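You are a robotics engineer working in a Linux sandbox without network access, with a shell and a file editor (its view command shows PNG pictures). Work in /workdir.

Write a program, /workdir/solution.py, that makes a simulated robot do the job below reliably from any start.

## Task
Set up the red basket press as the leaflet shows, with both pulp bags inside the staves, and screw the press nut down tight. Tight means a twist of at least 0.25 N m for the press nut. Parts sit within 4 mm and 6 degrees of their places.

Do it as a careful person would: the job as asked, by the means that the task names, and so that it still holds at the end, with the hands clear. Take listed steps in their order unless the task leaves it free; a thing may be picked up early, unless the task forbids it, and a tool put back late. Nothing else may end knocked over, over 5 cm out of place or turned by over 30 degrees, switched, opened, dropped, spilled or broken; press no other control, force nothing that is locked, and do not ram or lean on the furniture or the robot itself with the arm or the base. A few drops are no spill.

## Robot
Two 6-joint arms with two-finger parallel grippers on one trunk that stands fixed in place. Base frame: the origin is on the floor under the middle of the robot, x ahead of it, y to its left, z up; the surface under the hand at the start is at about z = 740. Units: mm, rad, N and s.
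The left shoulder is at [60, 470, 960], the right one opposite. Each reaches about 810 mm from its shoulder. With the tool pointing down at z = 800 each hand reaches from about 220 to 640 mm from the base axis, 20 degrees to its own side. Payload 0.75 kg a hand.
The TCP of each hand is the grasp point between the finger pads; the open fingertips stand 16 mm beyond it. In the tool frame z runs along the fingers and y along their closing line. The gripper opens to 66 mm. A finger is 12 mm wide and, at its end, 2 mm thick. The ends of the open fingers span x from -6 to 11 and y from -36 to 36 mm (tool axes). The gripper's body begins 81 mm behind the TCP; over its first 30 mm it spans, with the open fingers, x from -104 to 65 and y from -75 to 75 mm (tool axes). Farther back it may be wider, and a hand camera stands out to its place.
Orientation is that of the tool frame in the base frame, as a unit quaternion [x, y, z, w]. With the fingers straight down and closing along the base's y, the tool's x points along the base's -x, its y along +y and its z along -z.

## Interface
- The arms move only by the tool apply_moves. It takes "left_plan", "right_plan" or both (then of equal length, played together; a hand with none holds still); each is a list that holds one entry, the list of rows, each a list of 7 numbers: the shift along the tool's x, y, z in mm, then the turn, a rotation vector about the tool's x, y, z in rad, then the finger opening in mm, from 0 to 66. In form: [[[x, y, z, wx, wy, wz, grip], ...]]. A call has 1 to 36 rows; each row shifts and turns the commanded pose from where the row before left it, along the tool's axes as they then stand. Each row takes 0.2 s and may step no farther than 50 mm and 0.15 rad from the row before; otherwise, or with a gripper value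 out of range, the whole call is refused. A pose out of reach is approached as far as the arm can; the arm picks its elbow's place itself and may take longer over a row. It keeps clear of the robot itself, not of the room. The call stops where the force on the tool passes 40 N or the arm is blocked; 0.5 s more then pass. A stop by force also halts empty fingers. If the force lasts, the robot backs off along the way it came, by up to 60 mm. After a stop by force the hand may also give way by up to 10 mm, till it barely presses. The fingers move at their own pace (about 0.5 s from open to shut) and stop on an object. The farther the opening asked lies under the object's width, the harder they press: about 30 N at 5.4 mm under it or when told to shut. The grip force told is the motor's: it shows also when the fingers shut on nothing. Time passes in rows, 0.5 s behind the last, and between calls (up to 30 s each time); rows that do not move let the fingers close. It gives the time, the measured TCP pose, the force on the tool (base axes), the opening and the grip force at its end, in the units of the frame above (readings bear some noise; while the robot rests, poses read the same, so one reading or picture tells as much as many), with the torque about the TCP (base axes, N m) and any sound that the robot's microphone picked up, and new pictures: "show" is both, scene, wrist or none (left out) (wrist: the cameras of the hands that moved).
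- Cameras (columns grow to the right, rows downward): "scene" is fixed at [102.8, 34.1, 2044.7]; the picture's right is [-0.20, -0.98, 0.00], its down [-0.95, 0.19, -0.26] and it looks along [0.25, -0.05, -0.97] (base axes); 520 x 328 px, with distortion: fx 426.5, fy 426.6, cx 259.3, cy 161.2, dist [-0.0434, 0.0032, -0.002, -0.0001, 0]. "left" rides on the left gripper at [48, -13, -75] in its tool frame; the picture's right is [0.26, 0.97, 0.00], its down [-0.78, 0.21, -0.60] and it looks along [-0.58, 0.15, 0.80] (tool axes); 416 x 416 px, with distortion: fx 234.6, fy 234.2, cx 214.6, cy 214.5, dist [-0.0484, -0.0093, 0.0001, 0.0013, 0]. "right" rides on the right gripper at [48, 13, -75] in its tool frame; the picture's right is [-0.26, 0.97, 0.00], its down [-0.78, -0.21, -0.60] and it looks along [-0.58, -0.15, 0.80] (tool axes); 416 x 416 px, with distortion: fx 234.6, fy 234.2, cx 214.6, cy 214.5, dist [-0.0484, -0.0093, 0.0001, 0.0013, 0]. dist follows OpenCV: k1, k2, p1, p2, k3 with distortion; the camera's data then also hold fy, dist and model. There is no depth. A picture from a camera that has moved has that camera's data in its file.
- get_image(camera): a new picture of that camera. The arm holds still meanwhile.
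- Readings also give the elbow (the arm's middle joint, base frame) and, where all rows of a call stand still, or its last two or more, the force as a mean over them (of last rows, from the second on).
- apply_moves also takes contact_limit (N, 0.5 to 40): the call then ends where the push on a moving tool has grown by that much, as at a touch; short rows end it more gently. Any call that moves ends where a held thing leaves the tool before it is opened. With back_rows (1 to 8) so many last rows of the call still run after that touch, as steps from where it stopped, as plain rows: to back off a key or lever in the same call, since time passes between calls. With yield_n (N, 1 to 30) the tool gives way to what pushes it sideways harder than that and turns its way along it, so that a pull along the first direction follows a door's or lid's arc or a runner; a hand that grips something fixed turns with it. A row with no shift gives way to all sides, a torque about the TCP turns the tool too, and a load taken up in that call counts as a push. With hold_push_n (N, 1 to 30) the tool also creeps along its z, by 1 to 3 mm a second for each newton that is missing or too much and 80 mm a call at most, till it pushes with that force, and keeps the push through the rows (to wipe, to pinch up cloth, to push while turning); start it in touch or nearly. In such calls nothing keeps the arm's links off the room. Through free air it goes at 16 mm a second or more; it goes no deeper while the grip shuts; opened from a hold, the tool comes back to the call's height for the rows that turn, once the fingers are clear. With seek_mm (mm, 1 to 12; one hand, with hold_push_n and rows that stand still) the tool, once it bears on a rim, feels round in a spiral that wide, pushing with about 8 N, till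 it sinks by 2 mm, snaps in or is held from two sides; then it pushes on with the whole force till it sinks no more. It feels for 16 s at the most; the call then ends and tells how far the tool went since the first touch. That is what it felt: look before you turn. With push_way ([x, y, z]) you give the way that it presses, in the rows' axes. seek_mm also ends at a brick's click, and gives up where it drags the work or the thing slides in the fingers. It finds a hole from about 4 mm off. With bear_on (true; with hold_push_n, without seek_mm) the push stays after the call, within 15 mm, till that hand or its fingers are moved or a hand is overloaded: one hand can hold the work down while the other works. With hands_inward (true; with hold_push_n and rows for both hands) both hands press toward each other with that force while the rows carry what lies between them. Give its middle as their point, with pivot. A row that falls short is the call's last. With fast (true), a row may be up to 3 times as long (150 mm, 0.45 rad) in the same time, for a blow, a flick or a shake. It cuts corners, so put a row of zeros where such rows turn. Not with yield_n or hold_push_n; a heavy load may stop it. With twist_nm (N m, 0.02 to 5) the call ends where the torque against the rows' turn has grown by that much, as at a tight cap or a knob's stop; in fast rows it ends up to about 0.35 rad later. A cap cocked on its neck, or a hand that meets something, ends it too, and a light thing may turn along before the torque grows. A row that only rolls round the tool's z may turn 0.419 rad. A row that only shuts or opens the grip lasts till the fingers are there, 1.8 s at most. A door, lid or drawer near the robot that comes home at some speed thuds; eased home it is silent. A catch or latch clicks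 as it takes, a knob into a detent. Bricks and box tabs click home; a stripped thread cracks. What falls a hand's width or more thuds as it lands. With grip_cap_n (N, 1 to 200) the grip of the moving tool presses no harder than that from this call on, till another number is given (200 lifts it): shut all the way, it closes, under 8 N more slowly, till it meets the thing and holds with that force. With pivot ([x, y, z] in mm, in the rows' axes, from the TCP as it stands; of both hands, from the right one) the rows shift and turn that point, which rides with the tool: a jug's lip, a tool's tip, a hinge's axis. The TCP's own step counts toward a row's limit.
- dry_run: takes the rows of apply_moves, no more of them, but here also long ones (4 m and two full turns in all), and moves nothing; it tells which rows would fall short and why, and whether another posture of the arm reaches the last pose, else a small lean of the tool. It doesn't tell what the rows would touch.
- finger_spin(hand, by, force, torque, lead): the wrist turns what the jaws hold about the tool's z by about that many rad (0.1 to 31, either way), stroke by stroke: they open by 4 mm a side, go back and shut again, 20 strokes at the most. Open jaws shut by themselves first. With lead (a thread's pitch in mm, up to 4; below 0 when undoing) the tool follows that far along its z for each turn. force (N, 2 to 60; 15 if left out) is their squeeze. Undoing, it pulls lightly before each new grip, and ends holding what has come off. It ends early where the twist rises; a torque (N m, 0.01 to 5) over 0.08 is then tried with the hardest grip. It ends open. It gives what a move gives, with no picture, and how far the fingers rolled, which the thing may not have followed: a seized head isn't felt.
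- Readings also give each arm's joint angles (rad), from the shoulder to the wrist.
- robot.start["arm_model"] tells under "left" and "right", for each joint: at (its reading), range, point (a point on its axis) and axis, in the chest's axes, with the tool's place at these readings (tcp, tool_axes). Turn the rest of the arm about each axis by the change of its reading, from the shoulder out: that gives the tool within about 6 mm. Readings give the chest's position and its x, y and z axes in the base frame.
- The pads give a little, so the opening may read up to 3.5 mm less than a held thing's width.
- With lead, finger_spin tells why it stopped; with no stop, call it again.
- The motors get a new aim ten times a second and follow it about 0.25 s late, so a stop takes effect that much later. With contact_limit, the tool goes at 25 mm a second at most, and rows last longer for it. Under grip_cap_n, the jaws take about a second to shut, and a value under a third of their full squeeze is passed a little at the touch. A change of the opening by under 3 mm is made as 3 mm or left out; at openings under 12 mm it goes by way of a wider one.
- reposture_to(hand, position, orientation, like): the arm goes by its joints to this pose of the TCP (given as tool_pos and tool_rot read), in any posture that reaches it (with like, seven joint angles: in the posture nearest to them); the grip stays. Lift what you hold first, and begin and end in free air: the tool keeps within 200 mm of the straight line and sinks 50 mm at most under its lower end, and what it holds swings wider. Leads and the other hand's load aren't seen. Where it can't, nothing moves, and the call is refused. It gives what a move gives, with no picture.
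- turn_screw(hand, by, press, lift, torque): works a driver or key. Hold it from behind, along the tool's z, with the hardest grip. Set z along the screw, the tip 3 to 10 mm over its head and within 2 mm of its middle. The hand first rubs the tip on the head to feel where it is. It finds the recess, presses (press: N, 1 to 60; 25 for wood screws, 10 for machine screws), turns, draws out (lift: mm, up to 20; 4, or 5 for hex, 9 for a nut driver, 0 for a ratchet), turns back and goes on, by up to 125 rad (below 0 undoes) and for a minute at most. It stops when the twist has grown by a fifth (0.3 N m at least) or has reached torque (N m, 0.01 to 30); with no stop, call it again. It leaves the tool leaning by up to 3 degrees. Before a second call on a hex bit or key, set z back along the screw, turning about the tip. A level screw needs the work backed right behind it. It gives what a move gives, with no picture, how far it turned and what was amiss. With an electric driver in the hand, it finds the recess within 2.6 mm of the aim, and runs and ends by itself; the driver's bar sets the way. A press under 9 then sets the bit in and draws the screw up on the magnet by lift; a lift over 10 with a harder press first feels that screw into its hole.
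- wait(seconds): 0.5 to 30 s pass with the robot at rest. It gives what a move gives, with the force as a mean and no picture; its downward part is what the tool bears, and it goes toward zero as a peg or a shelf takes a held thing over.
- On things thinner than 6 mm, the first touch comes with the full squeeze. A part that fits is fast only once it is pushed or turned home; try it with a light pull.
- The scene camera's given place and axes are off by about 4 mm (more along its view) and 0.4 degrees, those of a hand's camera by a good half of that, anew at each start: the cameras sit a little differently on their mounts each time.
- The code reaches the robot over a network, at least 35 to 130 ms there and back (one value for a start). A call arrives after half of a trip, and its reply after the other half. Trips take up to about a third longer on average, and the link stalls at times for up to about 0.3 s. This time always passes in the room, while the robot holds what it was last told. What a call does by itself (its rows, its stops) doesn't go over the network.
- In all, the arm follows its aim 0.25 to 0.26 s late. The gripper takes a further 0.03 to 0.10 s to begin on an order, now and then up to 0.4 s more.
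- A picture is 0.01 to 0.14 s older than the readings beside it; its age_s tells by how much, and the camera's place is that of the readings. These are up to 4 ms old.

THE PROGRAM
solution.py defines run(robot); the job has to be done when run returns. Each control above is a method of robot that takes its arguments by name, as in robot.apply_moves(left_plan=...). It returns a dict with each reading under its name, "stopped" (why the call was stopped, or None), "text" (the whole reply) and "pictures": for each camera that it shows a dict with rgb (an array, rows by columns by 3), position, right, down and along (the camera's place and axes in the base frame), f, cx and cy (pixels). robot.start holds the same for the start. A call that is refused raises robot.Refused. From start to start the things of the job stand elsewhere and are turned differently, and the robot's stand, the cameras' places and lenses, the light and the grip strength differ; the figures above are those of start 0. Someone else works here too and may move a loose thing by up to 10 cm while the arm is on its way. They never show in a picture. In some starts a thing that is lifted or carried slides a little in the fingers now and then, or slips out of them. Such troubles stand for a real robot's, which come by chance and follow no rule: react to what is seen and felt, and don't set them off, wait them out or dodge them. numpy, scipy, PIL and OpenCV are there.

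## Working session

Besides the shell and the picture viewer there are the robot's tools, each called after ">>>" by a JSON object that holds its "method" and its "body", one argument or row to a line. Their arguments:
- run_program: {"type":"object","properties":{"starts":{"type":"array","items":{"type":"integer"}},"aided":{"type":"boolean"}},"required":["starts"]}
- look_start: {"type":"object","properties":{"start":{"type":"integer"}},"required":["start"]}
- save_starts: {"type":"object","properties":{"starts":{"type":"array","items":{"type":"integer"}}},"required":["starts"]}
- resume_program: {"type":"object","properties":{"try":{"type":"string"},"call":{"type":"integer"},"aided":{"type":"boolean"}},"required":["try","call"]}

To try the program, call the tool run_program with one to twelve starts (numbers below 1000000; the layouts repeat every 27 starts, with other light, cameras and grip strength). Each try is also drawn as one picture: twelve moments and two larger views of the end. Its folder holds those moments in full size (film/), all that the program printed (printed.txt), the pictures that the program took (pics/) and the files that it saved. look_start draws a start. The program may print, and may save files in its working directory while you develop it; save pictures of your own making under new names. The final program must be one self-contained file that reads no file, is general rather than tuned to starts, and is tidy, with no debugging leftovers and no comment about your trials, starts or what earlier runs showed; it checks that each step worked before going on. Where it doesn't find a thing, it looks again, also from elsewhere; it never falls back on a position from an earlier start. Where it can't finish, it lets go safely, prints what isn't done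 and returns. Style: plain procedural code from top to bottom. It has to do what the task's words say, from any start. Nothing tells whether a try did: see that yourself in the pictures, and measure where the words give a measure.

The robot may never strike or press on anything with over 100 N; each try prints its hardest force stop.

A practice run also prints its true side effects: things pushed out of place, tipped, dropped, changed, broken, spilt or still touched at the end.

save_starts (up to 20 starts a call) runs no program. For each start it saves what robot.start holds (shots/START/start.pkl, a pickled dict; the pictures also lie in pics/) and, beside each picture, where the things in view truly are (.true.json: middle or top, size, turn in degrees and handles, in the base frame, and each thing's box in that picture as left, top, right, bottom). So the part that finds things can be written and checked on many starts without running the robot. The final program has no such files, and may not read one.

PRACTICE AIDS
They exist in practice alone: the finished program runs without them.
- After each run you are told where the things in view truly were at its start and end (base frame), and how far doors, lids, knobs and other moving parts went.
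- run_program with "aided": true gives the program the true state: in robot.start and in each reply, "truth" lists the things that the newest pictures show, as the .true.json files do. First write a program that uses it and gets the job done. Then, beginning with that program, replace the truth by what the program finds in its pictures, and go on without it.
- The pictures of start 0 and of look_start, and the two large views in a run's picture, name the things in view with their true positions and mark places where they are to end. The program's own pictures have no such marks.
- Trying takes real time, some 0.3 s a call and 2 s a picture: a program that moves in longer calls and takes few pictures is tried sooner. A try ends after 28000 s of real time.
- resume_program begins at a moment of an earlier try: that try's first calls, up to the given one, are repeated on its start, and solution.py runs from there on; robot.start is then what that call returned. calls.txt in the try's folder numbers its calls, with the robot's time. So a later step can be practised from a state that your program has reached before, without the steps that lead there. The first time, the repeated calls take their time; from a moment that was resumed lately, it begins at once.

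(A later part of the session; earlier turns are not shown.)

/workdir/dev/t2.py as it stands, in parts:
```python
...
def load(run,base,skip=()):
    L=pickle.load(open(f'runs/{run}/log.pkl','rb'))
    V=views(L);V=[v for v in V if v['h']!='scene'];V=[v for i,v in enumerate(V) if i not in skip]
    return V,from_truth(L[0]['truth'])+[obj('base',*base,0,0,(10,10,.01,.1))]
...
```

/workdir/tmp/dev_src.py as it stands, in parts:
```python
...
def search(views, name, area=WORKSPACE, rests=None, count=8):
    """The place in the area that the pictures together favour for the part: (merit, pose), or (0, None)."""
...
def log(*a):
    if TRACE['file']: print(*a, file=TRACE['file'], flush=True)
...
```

```bash
cd /workdir; sed -n 1315,1440p runs/046_start241/log.txt | cut -c1-200
```

```text
CHECKPOINT step 539
STEP the block
PLAN #539 block right pick cost 2.1 t50 z19 w35
   move#540 right 2 lag [ -0.5 -10.6  -3.2  -5.1  -6.4   6.7] at [467.8  -1.9 933. ] F [-1.1  0.  -1.2] gap 50.4  
  travel right 2 [ 0.54  0.66  1.8  -1.5   0.6   2.17]
   move#541 right 19 lag [-10.6  15.9  16.5 -27.2  10.6  17.3] at [ 563.7 -306.3  800.2] F [0.8 0.5 1.4] gap 50.4  
  picture #542 ['right']
   fit right base None
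   fit right rack None
   fit right hoop None
   fit right plate None
   fit right block n=240 sh=0.80 m=0.75 s=1.4 [ 0.79 -1.81 -0.37 -0.02 -0.14 -0.81] sw -0.30 
   move#543 right 7 lag [ 6.2  9.9 -9.8  8.2  5.8 -7.7] at [ 563.  -312.1  789.3] F [-2.2 -1.   0.5] gap 50.4  
   settle right 0 [-0.75 -0.32  1.05]
  picture #544 ['right']
   fit right base None
   fit right rack None
   fit right hoop None
   fit right plate None
   fit right block n=207 sh=0.80 m=0.76 s=1.2 [-0.01 -0.02 -0.15  0.06 -0.04  0.08] sw -0.23 
   move#545 right 5 lag [ 6.8  5.2 -2.4  6.   6.3 -3.5] at [ 563.7 -311.7  766.6] F [-1.4 -2.4  1.4] gap 50.4  
   move#546 right 2 lag [  4.6   4.2  -1.6  15.8   2.7 -10.2] at [ 564.4 -310.6  767.4] F [-0.2 -0.4  0.3] gap 35.3 {'grip_cap_n': 200} 
  shut right block 35.3 35.89543810450178 [ 0.21 -1.1  -1.3   0.    0.    0.  ] 32.7
   move#547 right 5 lag [  3.1 -19.3  13.8  -8.4   4.    8.9] at [ 563.8 -310.3  794.7] F [ 1.5  1.2 -3. ] gap 35.3  
  picture #548 ['right']
   fit right base None
   fit right rack None
   fit right hoop None
   fit right plate None
   fit right block n=266 sh=0.95 m=0.75 s=2.0 [-0.24 -0.35  0.13 -0.22 -0.21  0.13] sw -0.39 
   fit right block n=267 sh=0.95 m=0.75 s=1.8 [-0.29 -0.41  0.15 -0.22 -0.21  0.19] sw -0.40 
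PLAN #548 block right held cost 0.0 t50 z18 w35
  travel right 2 [ 0.66  0.6   1.21  0.88  0.86 -1.32]
   text: right joints allow a turn about the tool's z of: [3.142, -2.793] | heard: thud | stopped in row 14 (right hand): the held thing left the tool; the commanded pose is now the measured one
   move#549 right 31 lag [   39.1   162.6  -271.1   817.9    23.1 -1201.3] at [ 487.3 -154.1  910.6] F [-0.4 -0.4 -1.1] gap 0.0  STOP stopped in row 14 (right hand): the held thing left the tool; the 
MISHAP #549 the right arm was stopped (stopped in row 14 (right hand): the held thing left the tool; the commanded pose is now the measured one)
CHECKPOINT mishap 549
   move#550 right 2 lag [-0.5 -0.1  0.2  0.2 -0.  -0.6] at [ 487.3 -153.9  910.6] F [ 0.5 -1.4 -0.8] gap 0.0  
   move#551 right 2 lag [-0.3 -0.4  0.6  0.2 -0.2 -0.5] at [ 487.4 -153.9  910.6] F [0.4 0.4 0. ] gap 14.1  
   move#552 right 16 lag [ 14.    4.2  -6.5 -20.1  10.4  19.7] at [ 288.3 -503.3 1084.9] F [2.  0.1 0.6] gap 14.1  
  picture #553 ['scene']
   fit scene base n=131 sh=0.23 m=0.61 s=0.5 [ 0.23  0.09 -0.14 -0.01  0.02  0.03] sw -0.01 
   fit scene rack n=239 sh=0.61 m=0.74 s=0.1 [-0.07 -0.04  0.02 -0.01  0.01  0.01] sw 0.05 
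   fit scene hoop n=88 sh=0.53 m=0.82 s=0.1 [ 0.09  0.04  0.03 -0.02  0.03 -0.01] sw 0.01 
   fit scene plate n=41 sh=0.34 m=0.75 s=0.0 [ 0.04  0.03 -0.05 -0.    0.01 -0.01] sw -0.00 
   move#554 right 12 lag [  5.   10.1 -31.9   6.2   8.9  -7. ] at [ 441.2 -227.3 1043. ] F [-3.3 -2.4 -2.1] gap 14.1  
  picture #555 ['right']
   fit right base n=244 sh=0.28 m=0.63 s=0.1 [-0.33  0.15  0.03  0.02  0.04 -0.01] sw -0.05 
   fit right rack None
   fit right hoop n=40 sh=0.15 m=0.81 s=0.3 [ 0.03  0.05 -0.11  0.   -0.01 -0.01] sw 0.13 
   fit right plate None
  find block 0.08 (array([ 457., -227.,  740.]), 67)
  find block 0.02 (array([ 457., -228.,  740.]), 68)
   move#556 right 12 lag [  6.7   0.2   0.  -16.    5.4  14.4] at [ 290.  -501.7 1086.1] F [ 1.3 -0.3  0.5] gap 14.1  
  picture #557 ['scene']
   fit scene base n=130 sh=0.23 m=0.62 s=0.3 [ 0.19  0.09 -0.16 -0.    0.    0.02] sw -0.00 
   fit scene rack n=239 sh=0.61 m=0.74 s=0.1 [-0.06 -0.04  0.01 -0.01  0.01  0.01] sw 0.05 
   fit scene hoop n=88 sh=0.53 m=0.81 s=0.1 [ 0.07  0.04  0.05 -0.01  0.03 -0.  ] sw -0.00 
   fit scene plate n=41 sh=0.34 m=0.75 s=0.0 [ 0.03  0.01 -0.02  0.    0.01 -0.  ] sw -0.02 
   move#558 right 7 lag [10.8 13.5  0.8  4.3 -0.1 -7.5] at [ 321.8 -396.  1007.7] F [-0.3 -0.6  0.6] gap 14.1  
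  picture #559 ['right']
   fit right base None
   fit right rack None
   fit right hoop None
   fit right plate None
  find block 0.15 (array([ 338., -487.,  740.]), 0)
  find block 0.15 (array([ 338., -487.,  740.]), 0)
   move#560 right 10 lag [-7.9 -2.5 -7.1  0.4 -3.1  2.3] at [ 568.4 -423.5  947.1] F [-3.7  0.   0.2] gap 14.1  
  picture #561 ['right']
   fit right base None
   fit right rack None
   fit right hoop None
   fit right plate None
  find block 0.16 (array([ 582., -487.,  740.]), 0)
  find block 0.17 (array([ 573., -489.,  740.]), 0)
   move#562 right 13 lag [  5.8 -19.7   3.1   7.3   0.1 -13.6] at [ 309.2 -191.5 1019.9] F [2.5 1.7 1.1] gap 14.1  
  picture #563 ['right']
   fit right base n=121 sh=0.14 m=0.63 s=0.0 [ 0.23 -0.04  0.09 -0.01 -0.04  0.01] sw 0.02 
   fit right rack n=41 sh=0.12 m=0.79 s=0.1 [-0.27 -0.1  -0.15 -0.02 -0.01  0.05] sw 0.01 
   fit right hoop n=89 sh=0.36 m=0.84 s=0.2 [ 0.12 -0.08  0.1  -0.02 -0.    0.02] sw 0.06 
   fit right plate n=35 sh=0.18 m=0.67 s=0.0 [-0.01  0.05 -0.03 -0.01  0.    0.01] sw -0.02 
  find block 0.07 (array([ 397., -190.,  740.]), -1)
  find block 0.05 (array([ 473., -193.,  740.]), 66)
   move#564 right 12 lag [ -5.9   4.3   8.4 -10.6 -14.3   7.5] at [ 509.7 -258.6  895.2] F [0.5 0.5 1.5] gap 14.1  
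  picture #565 ['right']
   fit right base n=200 sh=0.22 m=0.65 s=1.3 [-1.46  0.62  0.42  0.08  0.11  0.12] sw 0.06 
   fit right rack None
   fit right hoop None
   fit right plate None
  find block 0.1 (array([ 532., -320.,  740.]), -1)
  find block 0.05 (array([ 694., -313.,  740.]), 88)
   move#566 left 16 lag [ -9.7   4.3 -26.6  -4.6   3.4  13.6] at [337.  129.3 962.6] F [-1.2  1.8 -0.8] gap 16.8  
  picture #567 ['left']
   fit left base n=196 sh=0.22 m=0.62 s=0.2 [ 0.38  0.31  0.14  0.02 -0.03  0.03] sw -0.04 
   fit left rack n=183 sh=0.21 m=0.48 s=0.5 [ 0.06  0.27  0.15  0.03  0.   -0.02] sw -0.14 NO
   fit left hoop n=35 sh=0.11 m=0.77 s=0.1 [-0.07 -0.01  0.16  0.02  0.    0.02] sw -0.01 
   fit left plate None
  find block 0.11 (array([230., -56., 740.]), 1)
  find block 0.04 (array([521., 128., 740.]), -1)
   move#568 left 17 lag [  9.1   0.6  21.4 -40.   -6.7  41.7] at [502.3 195.6 866.1] F [1.  0.  0.8] gap 16.8  
  picture #569 ['left']
   fit left base n=227 sh=0.25 m=0.63 s=0.4 [-0.45 -0.31  0.1  -0.05  0.04 -0.03] sw 0.11 
   fit left rack None
   fit left hoop None
   fit left plate None
  find block 0.05 (array([731., 160., 740.]), 6)
  find block 0 None
   move#570 left 24 lag [-10.4 -13.2 -23.    4.1  16.4   1.7] at [ 356.8  262.6 1050.8] F [ 1.  0. -1.] gap 16.8  
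  picture #571 ['left']
   fit left base n=55 sh=0.07 m=0.58 s=0.3 [ 0.68  0.05  0.17 -0.   -0.06  0.03] sw -0.14 
   fit left rack n=199 sh=0.32 m=0.61 s=1.7 [-1.08 -0.53 -0.12 -0.07  0.12  0.13] sw 0.10 
   fit left hoop None
   fit left plate None
  find block 0.05 (array([233., 278., 740.]), 1)
  find block 0.05 (array([369., 386., 740.]), 0)
   move#572 left 12 lag [ 10.   14.6   1.4   0.5 -10.7   7.4] at [543.4 429.2 915.3] F [0.5 0.3 0.9] gap 16.8  
  picture #573 ['left']
   fit left base None
   fit left rack n=77 sh=0.10 m=0.52 s=0.7 [-0.86  0.59 -0.52  0.08  0.07 -0.09] sw 0.13 
   fit left hoop None
   fit left plate None
  find block 0.04 (array([697., 222., 740.]), 0)
  find block 0 None
GAVE UP the block was not found
   move#574 left 2 lag [ 2.   9.6 -5.2 13.3  5.8 -5.3] at [543.5 429.2 913.9] F [0.7 0.  0.5] gap 26.9  
   move#575 left 12 lag [ -3.6  12.1 -13.2  10.1  14.2  -7.4] at [ 297.4  497.8 1087.1] F [ 2.3 -0.4  1.2] gap 26.9  
```

```bash
cd /workdir; cat dev/src/1_geometry.py | sed -n 75,149p; grep -n "def note_readings" -A28 dev/src/*.py; python - <<'E'
import pickle
L,_=pickle.load(open('runs/046_start223/calls.pkl','rb'))
for c,n,k,r in L[604:619]:
    print(c,n,len(k.get('right_plan',[[]])[0]),r.get('right_tool_pos'),r.get('right_tool_rot'),r.get('right_joint angles'),r.get('stopped'))
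    if c in (610,612,615): print('   ',r['text'][:900].replace('\n',' | '))
E
```

```text
    return np.r_[T[:3, 3], Rotation.from_matrix(T[:3, :3]).as_rotvec()]


def adjoint(T):
    R = T[:3, :3]
    return np.block([[R, np.cross(T[:3, 3], R.T).T], [np.zeros((3, 3)), R]])


def unit(v):
    return v / (norm(v, axis=-1, keepdims=True) + 1e-12)


def yaw_of(T):
    return np.arctan2(T[1, 0], T[0, 0])


def wrap(angle, period=2 * PI):
    return (angle + period / 2) % period - period / 2


def pointing(heading, tilt):
    """The tool pointing down, its fingers leaning by tilt toward heading and closing across it."""
    return spin('z', heading) @ spin('y', PI - np.asarray(tilt))


def combinations(*values):
    return [a.ravel() for a in np.meshgrid(*values, indexing='ij')]


# ---------------------------------------------------------------- the arms

SHOULDER = {'left': np.array([60.0, 470, 960]), 'right': np.array([60.0, -470, 960])}
AXES = 'zyyzyz'
LINKS = np.array([[0, 0, 0], [59.55, 0, 300], [0, 0, 200], [0, 0, 100], [0, 0, 104.75], [0, 0, 95.0]])
UPPER_ARM, FOREARM, WRIST = np.hypot(59.55, 300), 300.0, 199.75
CROOK = np.arctan2(59.55, 300)
LOWEST = np.array([-2.9, -1.5, CROOK + 0.2, -2.6, 0.28, -2.93])
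HIGHEST = np.array([2.9, 1.205, 2.75, 2.6, 2.1, 2.93])


def link_poses(hand, q):
    """The frames of the six joints and of the TCP."""
    T, frames = shift(*SHOULDER[hand]), []
    for j in range(6):
        frames.append(T @ spin(AXES[j], q[..., j]))
        T = frames[-1] @ shift(*LINKS[j])
    return frames + [T]


def forward(hand, q):
    return link_poses(hand, q)[-1]


def jacobian(hand, q):
    """The TCP's twist for a turn of each joint."""
    frames = link_poses(hand, q)
    back = inverse(frames[-1])
    return np.stack([adjoint(back @ F)[:, 3 + 'xyz'.index(a)] for F, a in zip(frames, AXES)], 1)


def solve_joints(hand, T):
    """Joint angles for TCP poses, with the wrist bent downward; out of reach the elbow is straight."""
    w = T[..., :3, 3] - WRIST * T[..., :3, 2] - SHOULDER[hand]
    waist = np.arctan2(w[..., 1], w[..., 0])
    bend = np.arccos(np.clip(((w * w).sum(-1) - UPPER_ARM ** 2 - FOREARM ** 2) / (2 * UPPER_ARM * FOREARM), -1, 1))
    shoulder = (np.arctan2(np.hypot(w[..., 0], w[..., 1]), w[..., 2]) - CROOK
                - np.arctan2(FOREARM * np.sin(bend), UPPER_ARM + FOREARM * np.cos(bend)))
    M = spin('y', -shoulder - bend - CROOK) @ spin('z', -waist) @ T
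    return np.stack([waist, shoulder, bend + CROOK, np.arctan2(M[..., 1, 2], M[..., 0, 2]),
                     np.arccos(np.clip(M[..., 2, 2], -1, 1)), np.arctan2(M[..., 2, 1], -M[..., 2, 0])], -1)


def joint_room(q):
    """How far the joints stay inside their usable ranges."""
    return np.minimum(q - LOWEST, HIGHEST - q).min(-1)
dev/src/3_vision.py:99:def note_readings(reply):
dev/src/3_vision.py-100-    """Takes in the readings of a reply; the slack is forgotten as far as the arm has moved."""
dev/src/3_vision.py-101-    NOW['reply'] = reply
dev/src/3_vision.py-102-    for hand, arm in ARMS.items():
dev/src/3_vision.py-103-        q = solve_joints(hand, pose(Rotation.from_quat(reply[hand + '_tool_rot']).as_matrix(), reply[hand + '_tool_pos']))
dev/src/3_vision.py-104-        kept = np.exp(-np.abs(q - arm['q']).max() / 0.6)
dev/src/3_vision.py-105-        at = slice(arm['at'].start + 6, arm['at'].stop)
dev/src/3_vision.py-106-        NOW['cov'][at, :] *= kept
dev/src/3_vision.py-107-        NOW['cov'][:, at] *= kept
dev/src/3_vision.py-108-        NOW['cov'][at, at] += np.diag(JOINT_SLACK ** 2 * (1 - kept ** 2))
dev/src/3_vision.py-109-        arm.update(q=q, slack=arm['slack'] * kept, gap=reply[hand + '_finger_gap'])
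dev/src/3_vision.py-110-
dev/src/3_vision.py-111-
dev/src/3_vision.py-112-def camera_pose(picture):
dev/src/3_vision.py-113-    u, _, v = np.linalg.svd(np.array([picture['right'], picture['down'], picture['along']]).T)
dev/src/3_vision.py-114-    return pose(u @ v, picture['position'])
dev/src/3_vision.py-115-
dev/src/3_vision.py-116-
dev/src/3_vision.py-117-def begin_beliefs(start):
dev/src/3_vision.py-118-    THINGS.clear()
dev/src/3_vision.py-119-    NOW.update(cov=np.zeros((0, 0)), lens={})
dev/src/3_vision.py-120-    for hand in HANDS:
dev/src/3_vision.py-121-        ARMS[hand] = dict(at=new_places(np.r_[JOINT_OFFSETS, JOINT_SLACK]), q=np.zeros(6), offset=np.zeros(6), slack=np.zeros(6))
dev/src/3_vision.py-122-    note_readings(start)
dev/src/3_vision.py-123-    for name, picture in start['pictures'].items():
dev/src/3_vision.py-124-        parent = name if name in HANDS else 'table'
dev/src/3_vision.py-125-        sd = [2.5, 2.5, 4.5, 0.005, 0.005, 0.005] if name in HANDS else [4, 4, 9, 0.008, 0.008, 0.008]
dev/src/3_vision.py-126-        put('camera ' + name, parent, inverse(where(parent)) @ camera_pose(picture), spread(sd))
dev/src/3_vision.py-127-        NOW['lens'][name] = dict(picture, rgb=None, size=picture['rgb'].shape[1::-1])
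605 apply_moves 14 [470.0, -48.8, 959.0] [-0.396, 0.888, 0.075, 0.222] [0.808, 0.525, 0.0, 1.223, -0.035, 0.922, -0.016] None
606 apply_moves 2 [470.0, -48.8, 959.0] [-0.396, 0.887, 0.077, 0.223] [0.808, 0.522, 0.0, 1.229, -0.035, 0.916, -0.016] None
607 apply_moves 14 [469.9, -48.8, 959.0] [-0.397, 0.887, 0.077, 0.223] [0.808, 0.522, 0.0, 1.23, -0.033, 0.915, -0.019] None
608 apply_moves 30 [470.9, -47.9, 963.5] [0.195, 0.946, -0.061, 0.252] [0.967, 0.855, 0.0, 0.632, -0.517, 1.562, 1.354] None
609 apply_moves 3 [471.0, -47.6, 963.8] [0.196, 0.947, -0.073, 0.244] [0.965, 0.908, 0.0, 0.529, -0.513, 1.634, 1.323] None
610 apply_moves 2 [471.0, -47.7, 963.6] [0.192, 0.947, -0.071, 0.247] [0.967, 0.89, 0.0, 0.565, -0.517, 1.609, 1.325] None
    t: 1377.9 | left_tool_pos: [296.8, 501.2, 1081.1] | left_tool_rot: [-0.054, 0.994, 0.0, 0.091] | left_ft_force: [1.1, 0.3, -0.1] | left_torque: [-0.02, 0.02, -0.04] | left_finger_gap: 30.9 | left_grasp_force: 0.1 | left_joint angles: [-0.145, -0.515, 0.0, 1.995, 0.016, 1.482, -0.037] | left_elbow: [-35.2, 456.1, 1250.0] | right_tool_pos: [471.0, -47.7, 963.6] | right_tool_rot: [0.192, 0.947, -0.071, 0.247] | right_ft_force: [-2.0, -0.2, 8.0] | right_torque: [-0.25, 0.24, -0.06] | right_finger_gap: 27.2 | right_grasp_force: 33.4 | right_joint angles: [0.967, 0.89, 0.0, 0.565, -0.517, 1.609, 1.325] | right_elbow: [214.0, -247.0, 1102.1] | right joints allow a turn about the tool's z of: [1.571, -4.363] | chest position: [-0.0, -0.1, 960.1] | chest axes: [[1.0, 0.0, 0.0003], [0.0, 1.0, 0.0001], [-0.0003, -0.0001, 1.0]]
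611 apply_moves 2 [472.2, -44.7, 963.3] [0.195, 0.947, -0.063, 0.249] [0.967, 0.89, 0.0, 0.565, -0.511, 1.593, 1.335] None
612 apply_moves 5 [471.2, -44.8, 984.4] [0.199, 0.947, -0.067, 0.244] [0.967, 0.977, 0.0, 0.321, -0.517, 1.745, 1.265] None
    t: 1380.7 | left_tool_pos: [296.8, 501.2, 1081.1] | left_tool_rot: [-0.054, 0.994, 0.0, 0.091] | left_ft_force: [1.1, -0.7, -0.7] | left_torque: [0.01, -0.01, -0.02] | left_finger_gap: 30.9 | left_grasp_force: 0.1 | left_joint angles: [-0.145, -0.515, 0.0, 1.995, 0.016, 1.482, -0.037] | left_elbow: [-35.2, 456.1, 1250.0] | right_tool_pos: [471.2, -44.8, 984.4] | right_tool_rot: [0.199, 0.947, -0.067, 0.244] | right_ft_force: [-0.7, -2.0, -0.2] | right_torque: [0.05, 0.02, -0.01] | right_finger_gap: 45.2 | right_grasp_force: 0.0 | right_joint angles: [0.967, 0.977, 0.0, 0.321, -0.517, 1.745, 1.265] | right_elbow: [220.0, -238.1, 1078.1] | right joints allow a turn about the tool's z of: [0.0, 0.0] | chest position: [0.2, -0.0, 960.1] | chest axes: [[1.0, 0.0, 0.0], [0.0, 1.0, 0.0], [0.0, 0.0, 1.0]]
613 get_image 0 None None None None
614 apply_moves 2 [470.8, -45.5, 987.6] [0.2, 0.947, -0.068, 0.243] [0.967, 0.997, 0.0, 0.274, -0.518, 1.773, 1.251] None
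615 apply_moves 19 [469.6, -46.0, 994.3] [0.173, 0.955, -0.067, 0.233] [0.96, 0.988, 0.0, 0.258, -0.494, 1.785, 1.183] None
    t: 1385.1 | left_tool_pos: [296.7, 501.2, 1081.0] | left_tool_rot: [-0.054, 0.994, 0.0, 0.091] | left_ft_force: [0.2, -0.4, 0.1] | left_torque: [-0.01, 0.02, 0.0] | left_finger_gap: 30.9 | left_grasp_force: 0.0 | left_joint angles: [-0.145, -0.515, 0.0, 1.995, 0.016, 1.482, -0.037] | left_elbow: [-35.2, 456.1, 1250.0] | right_tool_pos: [469.6, -46.0, 994.3] | right_tool_rot: [0.173, 0.955, -0.067, 0.233] | right_ft_force: [-1.3, -1.5, 0.1] | right_torque: [0.01, -0.02, -0.04] | right_finger_gap: 66.0 | right_grasp_force: 0.0 | right_joint angles: [0.96, 0.988, 0.0, 0.258, -0.494, 1.785, 1.183] | right_elbow: [221.9, -237.9, 1075.1] | right hand out of reach, approached as far as the arm can: row 1 (row 1: the arm is stretched; short by 9.0 mm and 0.052 rad) | right joints allow a turn about the tool's z of: [1.92, -4.189] | chest position: [0.2, -0.0, 960.1] | chest axes: [[1.0, 0.0, 0.0], [0.0, 1.0, 0.0], [0.0, 0.0, 1.0]]
616 get_image 0 None None None None
617 apply_moves 0 [469.5, -46.2, 995.4] [0.173, 0.955, -0.065, 0.233] [0.96, 0.991, 0.0, 0.248, -0.494, 1.789, 1.183] None
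618 apply_moves 2 [469.6, -46.2, 995.4] [0.174, 0.954, -0.065, 0.233] [0.96, 0.993, 0.0, 0.248, -0.494, 1.789, 1.183] None
619 apply_moves 23 [472.8, -43.6, 992.6] [0.137, 0.96, -0.069, 0.235] [0.96, 1.004, 0.0, 0.239, -0.497, 1.775, 1.108] None
```

```bash
cd /workdir; python - <<'E'
import glob,re,pickle
for d in sorted(glob.glob('runs/0[34]*')):
    try: L=open(d+'/log.txt').read().split('\n')
    except: continue
    plan=''
    for l in L:
        if l.startswith(('PLAN','TURNING')): plan=l[:50]
        if 'left the tool' in l and 'move#' in l: print(d[5:],plan,'|',l[:18],re.search(r'at \[.*?\]',l).group(0),re.search(r'gap \S+',l).group(0),re.search(r'row \d+',l).group(0))
print()
for d in sorted(glob.glob('runs/04*')):
    try: C,_=pickle.load(open(d+'/calls.pkl','rb'))
    except: continue
    for c,n,k,r in C:
        t=r.get('text','')
        if 'out of reach' in t or 'short by' in t: print(d[5:],c,len(list(k.values())[0][0]),[l for l in t.split('\n') if 'short by' in l or 'out of reach' in l])
E
```

```text
032_start12 PLAN #585 block right held cost 0.0 t15 z18 w35 |    move#586 right  at [ 552.3 -273.7  894.4] gap 0.0 row 7
032_start15 TURNING [('left', np.float64(8.1), 50, -45), ('rig |    move#682 left 2 at [523.9  49.2 968.4] gap 0.0 row 2
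032_start18 PLAN #465 plate right pick cost 0.9 t30 z38 w40 |    move#471 right  at [ 313.8 -201.5  826.4] gap 0.0 row 8
032_start21 TURNING [('left', np.float64(7.8), 45, -45), ('rig |    move#1021 left  at [523.7  64.9 968.4] gap 0.0 row 1
035_start6  |    move#85 right 5 at [326.  -97.5 796.8] gap 8.7 row 4
035_start6  |    move#96 right 5 at [325.1 -97.6 798.5] gap 0.0 row 4
036_start10 TURNING right [1.18 1.18] tilt 19.895102975711875  |    move#754 right  at [468.  -48.5 940.1] gap 38.4 row 10
036_start10 TURNING right [1.14 0.86] tilt 20.019972646146957  |    move#792 right  at [477.6 -56.9 948.6] gap 39.4 row 7
036_start10 TURNING right [1.46 0.24] tilt 19.98941789001627 w |    move#860 right  at [469.1 -49.9 935.4] gap 38.1 row 2
036_start10 TURNING right [1.49 0.27] tilt 24.98189977890177 w |    move#915 right  at [471.5 -48.9 935. ] gap 36.4 row 2
036_start10 TURNING right [2.44 0.27] tilt 24.835395316965343  |    move#930 right  at [470.9 -50.6 940. ] gap 29.5 row 4
036_start10 TURNING right [1.27 0.8 ] tilt 39.90453882448762 w |    move#993 right  at [471.1 -49.1 937.2] gap 41.2 row 4
037_start21 TURNING left cost 2.9 tilt 40 w 58 sweep 90 [-0.91 |    move#970 left 2 at [518.5  60.5 944.8] gap 40.6 row 13
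041_start1 TURNING right cost 5.5 tilt 29 w 27 sweep 75 [ 0.6 |    move#824 right  at [ 521.  -105.   960.9] gap 0.0 row 16
041_start1 TURNING right cost 6.5 tilt 25 w 59 sweep 90 [ 0.5 |    move#1047 right at [513.4 -99.3 933.3] gap 39.5 row 10
044_start13 TURNING left cost 14.5 tilt 50 w 27 sweep 45 [-0.8 |    move#948 left 1 at [569.4  -1.5 964.9] gap 0.0 row 3
044_start13 TURNING left cost 15.0 tilt 50 w 27 sweep 30 [-0.7 |    move#984 left 1 at [568.2  -0.4 964. ] gap 0.0 row 12
044_start13 TURNING left cost 13.0 tilt 50 w 27 sweep 45 [-0.8 |    move#1004 left  at [569.5  -0.6 964.2] gap 0.0 row 4
044_start13 TURNING left cost 13.4 tilt 50 w 27 sweep 45 [-0.8 |    move#1101 left  at [569.1   1.9 961.6] gap 0.0 row 5
045_start108 TURNING right cost 2.2 tilt 29 w 27 sweep 90 [ 0.6 |    move#852 right  at [479.  -57.2 960.6] gap 0.0 row 21
045_start108 TURNING right cost 6.1 tilt 29 w 59 sweep 90 [ 0.6 |    move#895 right  at [471.4 -51.  933.4] gap 39.8 row 9
045_start108 TURNING right cost 6.1 tilt 25 w 59 sweep 90 [ 0.6 |    move#908 right  at [473.5 -50.4 933.3] gap 37.0 row 10
045_start112 TURNING right cost 6.8 tilt 29 w 59 sweep 90 [ 0.6 |    move#913 right  at [465.3 -47.2 934.7] gap 40.3 row 9
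045_start112 TURNING right cost 11.1 tilt 35 w 59 sweep 15 [ 0. |    move#934 right  at [467.  -33.8 949.8] gap 18.9 row 11
045_start112 TURNING right cost 6.4 tilt 25 w 59 sweep 90 [ 0.6 |    move#953 right  at [465.6 -46.6 934.2] gap 39.7 row 9
045_start112 TURNING right cost 6.7 tilt 29 w 59 sweep 90 [ 0.6 |    move#1033 right at [465.1 -46.8 934.6] gap 40.3 row 9
045_start114 PLAN #659 nut right held cost 0.0 t30 z23 w27 |    move#664 right  at [515.2 -47.6 993.5] gap 0.0 row 3
045_start115 TURNING right cost 11.1 tilt 35 w 59 sweep 15 [ 0. |    move#1124 right at [470.5 -34.3 949.6] gap 20.2 row 9
045_start122 TURNING right cost 10.5 tilt 15 w 59 sweep 15 [ 0. |    move#803 right  at [ 467.9 -128.6  940.4] gap 28.1 row 11
045_start124 TURNING right cost 10.9 tilt 20 w 59 sweep 15 [ 0. |    move#909 right  at [ 514.1 -136.2  937.6] gap 39.6 row 3
045_start124 TURNING right cost 11.1 tilt 10 w 59 sweep 15 [ 0. |    move#953 right  at [ 516.8 -134.8  938.7] gap 40.0 row 7
045_start124 TURNING right cost 11.0 tilt 15 w 59 sweep 15 [ 0. |    move#997 right  at [ 514.6 -136.6  937. ] gap 39.6 row 3
045_start124 TURNING right cost 11.0 tilt 15 w 59 sweep 15 [ 0. |    move#1016 right at [ 527.2 -138.9  942.7] gap 19.6 row 11
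045_start124 TURNING right cost 10.9 tilt 10 w 59 sweep 15 [ 0. |    move#1093 right at [ 523.  -133.5  939.5] gap 34.9 row 11
045_start124 TURNING right cost 10.9 tilt 15 w 59 sweep 15 [ 0. |    move#1113 right at [ 526.8 -140.9  945.2] gap 20.9 row 12
045_start124 TURNING right cost 10.9 tilt 15 w 59 sweep 15 [ 0. |    move#1146 right at [ 527.5 -140.9  944. ] gap 20.5 row 12
045_start124 TURNING right cost 10.9 tilt 10 w 59 sweep 15 [ 0. |    move#1157 right at [ 528.  -139.9  941.5] gap 20.2 row 12
045_start134 PLAN #578 washer right held cost 1.2 t11 z10 w32 |    move#579 right  at [ 550.3 -342.3  920.7] gap 0.0 row 8
045_start134 TURNING right cost 10.7 tilt 20 w 59 sweep 15 [ 0. |    move#888 right  at [ 504.  -139.7  937.5] gap 38.9 row 6
045_start134 TURNING right cost 10.6 tilt 20 w 59 sweep 15 [ 0. |    move#908 right  at [ 512.  -135.1  942.4] gap 25.1 row 8
045_start134 TURNING right cost 10.6 tilt 20 w 59 sweep 15 [ 0. |    move#939 right  at [ 517.6 -137.3  944. ] gap 19.1 row 12
045_start134 TURNING right cost 10.6 tilt 20 w 59 sweep 15 [ 0. |    move#949 right  at [ 506.3 -140.   938. ] gap 39.3 row 5
045_start134 TURNING right cost 10.6 tilt 20 w 59 sweep 15 [ 0. |    move#967 right  at [ 510.5 -136.2  941.1] gap 35.2 row 12
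046_start231 PLAN #538 nut right held cost 1.3 t50 z26 w27 |    move#551 right  at [518.4  44.4 979.9] gap 0.0 row 3
046_start231 TURNING left cost 8.1 tilt 45 w 59 sweep 90 [-0.96 |    move#803 left 2 at [520.8  46.7 933.9] gap 40.3 row 9
046_start237 TURNING left cost 5.5 tilt 40 w 27 sweep 90 [-0.94 |    move#792 left 2 at [528.8  67.  962.1] gap 0.0 row 1
046_start237 TURNING left cost 6.5 tilt 40 w 27 sweep 90 [-0.95 |    move#826 left 2 at [527.3  70.1 960.5] gap 0.0 row 1
046_start241 PLAN #51 bag 0 left pick cost 25.4 t30 z55 w35 ske |    move#59 left 8  at [589.2 139.4 842.6] gap 9.7 row 8
046_start241 PLAN #548 block right held cost 0.0 t50 z18 w35 |    move#549 right  at [ 487.3 -154.1  910.6] gap 0.0 row 14

046_start223 615 19 ['right hand out of reach, approached as far as the arm can: row 1 (row 1: the arm is stretched; short by 9.0 mm and 0.052 rad)']
046_start223 619 23 ['right hand out of reach, approached as far as the arm can: row 1 (row 1: the arm is stretched; short by 8.0 mm and 0.07 rad)']
```

```bash
cd /workdir; export OMP_NUM_THREADS=1 OPENBLAS_NUM_THREADS=1; python dev/ov.py 046_start232 503 506 512 521; sed -n 130,400p dev/src/3_vision.py
```

```text
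def parts(but=()):
    return [name for name, thing in THINGS.items() if thing['kind'] in KINDS and not thing['lost'] and name not in but]


def kind_of(name):
    return KINDS[name.split()[0]]


def children(name):
    return [child for child in parts() if THINGS[child]['parent'] == name]


def middle_of(name):
    return apply(where(name), kind_of(name)['middle'])


# ---------------------------------------------------------------- pictures and what they should show

def view_of(name, picture):
    """A picture with the camera's pose and the arms as they stand now."""
    rgb = picture['rgb'].astype(np.float32)
    return dict(picture, name=name, rgb=rgb, size=rgb.shape[1::-1], camera=where('camera ' + name), arms=arm_quads(),
                linear=cv2.GaussianBlur(((rgb + 8) / 263) ** 2.2, (0, 0), 0.5))


def pixels(lens, X):
    """Where points in the camera's frame show in its picture."""
    k1, k2, p1, p2, k3 = lens['dist']
    x, y = X[..., 0] / np.maximum(X[..., 2], 1), X[..., 1] / np.maximum(X[..., 2], 1)
    r2 = np.minimum(x * x + y * y, 2.2)
    g = 1 + r2 * (k1 + r2 * (k2 + r2 * k3))
    return np.stack([lens['f'] * (x * g + 2 * p1 * x * y + p2 * (r2 + 2 * x * x)) + lens['cx'],
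                     lens['fy'] * (y * g + p1 * (r2 + 2 * y * y) + 2 * p2 * x * y) + lens['cy']], -1)


def in_picture(lens, uv, border=3):
    return (uv > border).all(-1) & (uv < np.array(lens['size']) - 1 - border).all(-1)


def arm_quads(hands=HANDS):
    quads = []
    for hand in hands:
        arm = ARMS[hand]
        frames = link_poses(hand, arm['q'] + arm['offset'])
        quads += [apply(where(hand), hand_quads(arm['gap'])), apply(frames[0], box(-50, 50, -55, 55, -130, 30)),
                  apply(frames[1], box(-25, 60, -45, 45, -20, 325)), apply(frames[2], box(-30, 30, -45, 45, -25, 310))]
    return np.concatenate(quads)


def backdrop(view, but=()):
    """Faces and colours of the arms and of all known parts."""
    shapes = [(apply(where(name), kind_of(name)['mesh']['quads']), kind_of(name)['mesh']['colour']) for name in parts(but)]
    return [np.concatenate(a) for a in zip((view['arms'], np.tile(BLACK, (len(view['arms']), 1))), *shapes)]


def cast(eye, rays, quads, colours):
    """The distance and the colour that each ray meets."""
    V = quads - eye
    N = normals(quads)
    offset = (N * V[:, 0]).sum(1)
    axis = unit(rays.mean(0))
    centre = V.mean(1)
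    width = np.arcsin(np.minimum(norm(V - centre[:, None], axis=2).max(1) / norm(centre, axis=1), 1))
    near = np.arccos(np.clip(unit(centre) @ axis, -1, 1)) < np.arccos(min((rays @ axis).min(), 1)) + width * (1 + (width > 1.5))
    facing = np.flatnonzero((offset < 0) & near)
    distance = np.where(rays[:, 2] < -1e-3, (TABLE - eye[2]) / np.minimum(rays[:, 2], -1e-3), 5e3)
    face = np.full(len(rays), -1)
    walls, r = np.cross(np.roll(V[facing], -1, 1), V[facing]).astype(np.float32), rays.astype(np.float32)
    i, j = np.nonzero((r @ walls[:, 0].T >= 0) & (r @ walls[:, 2].T >= 0))
    hit = ((r[i] * walls[j, 1]).sum(1) >= 0) & ((r[i] * walls[j, 3]).sum(1) >= 0)
    i, j = i[hit], facing[j[hit]]
    far = offset[j] / np.minimum((rays[i] * N[j]).sum(1), -1e-9)
    order = np.argsort(-far)
    order = order[far[order] < distance[i[order]]]
    distance[i[order]], face[i[order]] = far[order], j[order]
    return distance, np.where(face[:, None] < 0, WOOD, colours[face])


def edge_samples(lens, shape, T, others, most=500, border=3):
    """Points on the edges of a mesh that the camera should see, with the step of colour across each."""
    eye = lens['camera'][:3, 3]
    local_eye = apply(inverse(T), eye)
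    a, b = shape['ends'][:, 0], shape['ends'][:, 1]
    front = ((local_eye - a)[:, None] * shape['sides']).sum(2) > 0
    sight = (a + b) / 2 - local_eye
    length = norm(np.cross(b - a, unit(sight)), axis=1) / norm(sight, axis=1) * lens['f']
    length *= np.where(shape['sharp'], front.any(1), front[:, 0] != front[:, 1])
    count = np.diff(np.r_[0, np.floor(np.cumsum(length) / max(2.5, length.sum() / most) + 0.5)]).astype(int)
    e = np.repeat(np.arange(len(a)), count)
    t = (np.arange(len(e)) - np.repeat(np.cumsum(count) - count, count) + 0.5) / count[e]
    points = a[e] + (b - a)[e] * t[:, None]
    seen = inverse(lens['camera']) @ T
    uv = pixels(lens, apply(seen, points))
    ok = in_picture(lens, uv, border) & (apply(seen, points)[:, 2] > 10)
    if ok.sum() < 6:
        return None
    e, points, uv = e[ok], points[ok], uv[ok]
    along = unit(b - a)[e]
    across = unit(pixels(lens, apply(seen, points + 0.2 * along)) - uv)[:, ::-1] * [-1, 1]
    side = unit(np.cross(points - local_eye, along))
    side *= np.sign(((pixels(lens, apply(seen, points + 0.2 * side)) - uv) * across).sum(1))[:, None]
    rays = np.concatenate([unit(points - local_eye) + side * k / lens['f'] for k in (-0.15, 0.15, -1.3, 1.3)]) @ T[:3, :3].T
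    met, colour = cast(eye, unit(rays), np.r_[others[0], apply(T, shape['quads'])], np.r_[others[1], shape['colour']])
    met, colour = met.reshape(4, -1), np.log(colour.reshape(4, -1, 3) + 20)
    step = colour[3] - colour[2]
    ok = ((met[:2].max(0) > norm(points - local_eye, axis=1) * 0.996 - 2.5) & (norm(step, axis=1) > 0.12)
          & (norm(colour[1] - colour[0] - step, axis=1) < 0.4))
    if ok.sum() < 6:
        return None
    points, uv = points[ok], uv[ok]
    moves = np.r_[np.eye(3)[:, None] + 0 * points, np.cross(np.eye(3)[:, None], points)]
    motion = np.moveaxis(pixels(lens, apply(seen, points + 1e-4 * moves)) - uv, 0, 2) / 1e-4
    swell = (pixels(lens, apply(seen, points + 0.1 * unit(shape['sides'][e[ok]].sum(1)))) - uv) / 0.1
    return dict(points=points, uv=uv, across=across[ok], step=unit(step[ok]), trust=shape['trust'][e[ok]], motion=motion,
                swell=swell, share=ok.sum() / count.sum())


def edge_peaks(view, samples, reach):
    """Offsets and strengths of the strongest edges across each sample."""
    offsets = np.arange(-reach - 0.5, reach + 0.51, 0.5)
    across = samples['across']
    profile = 0
    for k in (-1, 0, 1):
        at = ((samples['uv'] + k * across[:, ::-1] * [1, -1])[:, None] + offsets[:, None] * across[:, None]).astype(np.float32)
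        profile = profile + cv2.remap(view['linear'], at[..., 0], at[..., 1], cv2.INTER_CUBIC, borderMode=cv2.BORDER_REPLICATE) / 3
    mean = profile.mean(1, keepdims=True) + 0.02
    slope = (profile[:, 2:] - profile[:, :-2]) / mean / 2.2
    hue = slope - slope.mean(2, keepdims=True)
    strength = np.maximum((slope * samples['step'][:, None]).sum(2), norm(0.3 * slope + 1.3 * hue, axis=2))
    gain = (mean / (cv2.blur(profile, (9, 1))[:, 2:-2] + 0.02)).mean(2)
    a, b, c = strength[:, :-2], strength[:, 1:-1], strength[:, 2:]
    height = np.where((b >= a) & (b > c), b, 0) * gain
    best = np.arange(len(b))[:, None], np.argsort(-height, 1)[:, :4]
    return offsets[2:-2][best[1]] + 0.25 * (a - c)[best] / np.minimum((a - 2 * b + c)[best], -1e-9) * (height[best] > 0), height[best]


def gradients(view, blur):
    """The relative change of each colour along the columns and rows, with a blank border of 80 px."""
    if blur not in view:
        soft = cv2.GaussianBlur(view['rgb'], (0, 0), blur)
        g = np.stack(np.gradient(soft, axis=(1, 0)), 2) / (cv2.GaussianBlur(soft, (0, 0), 2) + 20)[:, :, None]
        view[blur] = np.pad(g.reshape(g.shape[:2] + (6,)) * np.float32(blur / 0.12), ((80, 80), (80, 80), (0, 0)))
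    return view[blur]


def edge_filters(samples, keep):
    return (samples['across'][keep][:, :, None] * samples['step'][keep][:, None]).reshape(-1, 6).astype(np.float32)


def coarse_twist(view, samples, cov):
    """The likeliest twist within the prior, by drawing ever closer round the best draws."""
    keep = slice(None, None, len(samples['uv']) // 150 + 1)
    motion, filters, trust = samples['motion'][keep], edge_filters(samples, keep), samples['trust'][keep]
    values, vectors = np.linalg.eigh(cov)
    root = vectors * np.sqrt(np.maximum(values, 0))
    motion = (motion @ root).astype(np.float32)
    reach = np.sqrt((motion ** 2).sum((1, 2)).mean())
    draws = RANDOM.normal(size=(int(np.clip(150 * reach, 300, 4000)), 6)) * 1.3
    width = min(reach / 3, 4.0)
    while True:
        G = gradients(view, 2.0 if width > 2 else 1.2)
        at = np.rint(samples['uv'][keep][..., None] + motion @ draws.T.astype(np.float32) + 80).astype(int)
        response = G[np.clip(at[:, 1], 0, G.shape[0] - 1), np.clip(at[:, 0], 0, G.shape[1] - 1)] @ filters[:, :, None]
        score = trust @ np.tanh(np.maximum(response[..., 0], 0)) / trust.sum() - 0.004 * (draws ** 2).sum(1)
        best = draws[np.argsort(-score)[:12]]
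        if width < 0.7:
            return root @ best[0]
        flat = motion.reshape(-1, 6)
        steps = np.linalg.cholesky(inverse(flat.T @ flat / len(motion) / (0.6 * width) ** 2 + 2 * np.eye(6)))
        draws = np.r_[best, np.repeat(best, 40, 0) + RANDOM.normal(size=(480, 6)) @ steps.T]
        width *= 0.65


def close_fit(view, shape, T, cov, others, twist):
    """Draws a mesh from a twist off the pose T onto the nearest edges. Gives the twist, the evidence and the match
    (0 to 1). A seventh unknown lets the mesh swell, so that its apparent thickness says little about its distance."""
    x, cov = np.r_[twist, 0], block_diag(cov, SWELL ** 2)
    for reach, widths in ((5, (2, 1.5, 1.2, 1)), (3, (1, 0.8, 0.7, 0.7))):
        samples = edge_samples(view, shape, T @ from_twist(x[:6]), others, 900)
        if samples is None:
            return None
        offsets, heights = edge_peaks(view, samples, reach)
        J = np.einsum('ni,nij->nj', samples['across'], np.dstack([samples['motion'], samples['swell']]))
        offsets = offsets + (J[:, :6] @ x[:6])[:, None]
        merit = heights ** 2 / (heights ** 2 + 0.12 ** 2) * np.sqrt(heights / (heights.max(1, keepdims=True) + 1e-9))
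        for width in widths:
            like = merit * np.exp(-0.5 * ((offsets - (J @ x)[:, None]) / width) ** 2)
            total = like.sum(1)
            found = total / (total + 0.15)
            weight = found * samples['trust'] / width ** 2 / 3
            information, pull = J.T @ (J * weight[:, None]), J.T @ (weight * (like * offsets).sum(1) / (total + 1e-12))
            scaled = np.linalg.solve(np.eye(7) + information @ cov, pull)
            x = cov @ scaled
    shared = information[:6, 6] / (information[6, 6] + SWELL ** -2)
    trace_edges(samples, found, (like * offsets).sum(1) / (total + 1e-12) - J @ x, x)  #D
    return dict(twist=x[:6], information=information[:6, :6] - np.outer(shared, information[6, :6]), pull=pull[:6] - shared * pull[6],
                match=np.average(found, weights=samples['trust']), surprise=x @ scaled, count=len(found),
                share=samples['share'], uv=samples['uv'])


def best_fit(fits):
    return max(filter(None, fits), key=lambda fit: fit['match'] - 0.003 * fit['surprise'] - 1.5 / fit['count'], default=None)


def fit_edges(view, shape, T, cov, others, likely=True):
    """Fits a mesh to the picture from the pose T, if that is likely, and from the best of many poses round it."""
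    samples = edge_samples(view, shape, T, others)
    if samples is None:
        return None
    wide = np.einsum('nij,jk,nik->n', samples['motion'], cov, samples['motion']).mean() > 1.5 ** 2
    twists = [np.zeros(6)] * int(likely or not wide) + ([coarse_twist(view, samples, cov)] if wide else [])
    return best_fit(close_fit(view, shape, T, cov, others, twist) for twist in twists)


def shape_of(name):
    """The mesh to look for, and the parts in it: the rack is seen together with its staves."""
    if name != 'rack':
        return kind_of(name)['mesh'], [name]
    staves = [THINGS[s]['T'] for s in children(name)] if name in THINGS else RACK_SLOTS
    return merged([(KINDS['rack']['mesh'], np.eye(4))] + [(KINDS['stave']['mesh'], T) for T in staves]), [name] + children(name)


def measure(view, name, doubt=0.0):
    """Fits a known part in a picture, allowing it this much further covariance, and changes no belief."""
    camera = 'camera ' + view['name']
    H = relative(name, camera)[1]
    shape, members = shape_of(name)
    noise = spread([0.1, 0.1, 0.1, 0.001, 0.001, 0.001])
    view.update(camera=where(camera), arms=arm_quads())
    fit = fit_edges(view, shape, where(name), H @ NOW['cov'] @ H.T + noise + doubt, backdrop(view, members))
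    if fit is not None:
        # The bevels of a stave make its turn about its own axis hard to judge.
        bevels = spread([0, 0, 0, 0, 0, 0.1 * (name in STAVES and THINGS[name]['parent'] != 'table')])
        fit.update(name=name, H=H, doubt=doubt, noise=noise + bevels + np.diag((0.04 * fit['twist']) ** 2))
    trace_fit(view, name, fit)  #D
    return fit


def convincing(fit):
    if fit is None:
        return False
    least = 0.52 if fit['name'].split()[0] in ('stave', 'base', 'rack') or THINGS[fit['name']]['parent'] == 'base' else 0.56
    return fit['count'] >= 20 and fit['match'] > least + 0.1 * (fit['count'] < 40) and fit['surprise'] < 30


def accept(fit):
    loosen(fit['name'], fit['doubt'])
    correct(fit['H'], fit['information'], fit['pull'], fit['noise'])


def observe(view, name, doubt=0.0):
    """Updates the beliefs from the part's edges, if they are where they should be."""
    fit = measure(view, name, doubt)
    if convincing(fit):
        accept(fit)
    return convincing(fit)


def observe_any(view, name, poses, doubt=0.0):
    """Observes a part that may have any of these poses in its parent's frame, the likeliest first."""
    believed, fits = THINGS[name]['T'], []
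    for T in poses:
        THINGS[name]['T'] = T
        fit = measure(view, name, doubt)
        fits += [dict(fit, T=T)] if convincing(fit) else []
        if fits and fits[0]['match'] > 0.72:
            break
    THINGS[name]['T'] = best_fit(fits)['T'] if fits else believed
    if fits:
        accept(best_fit(fits))
    return bool(fits)
```

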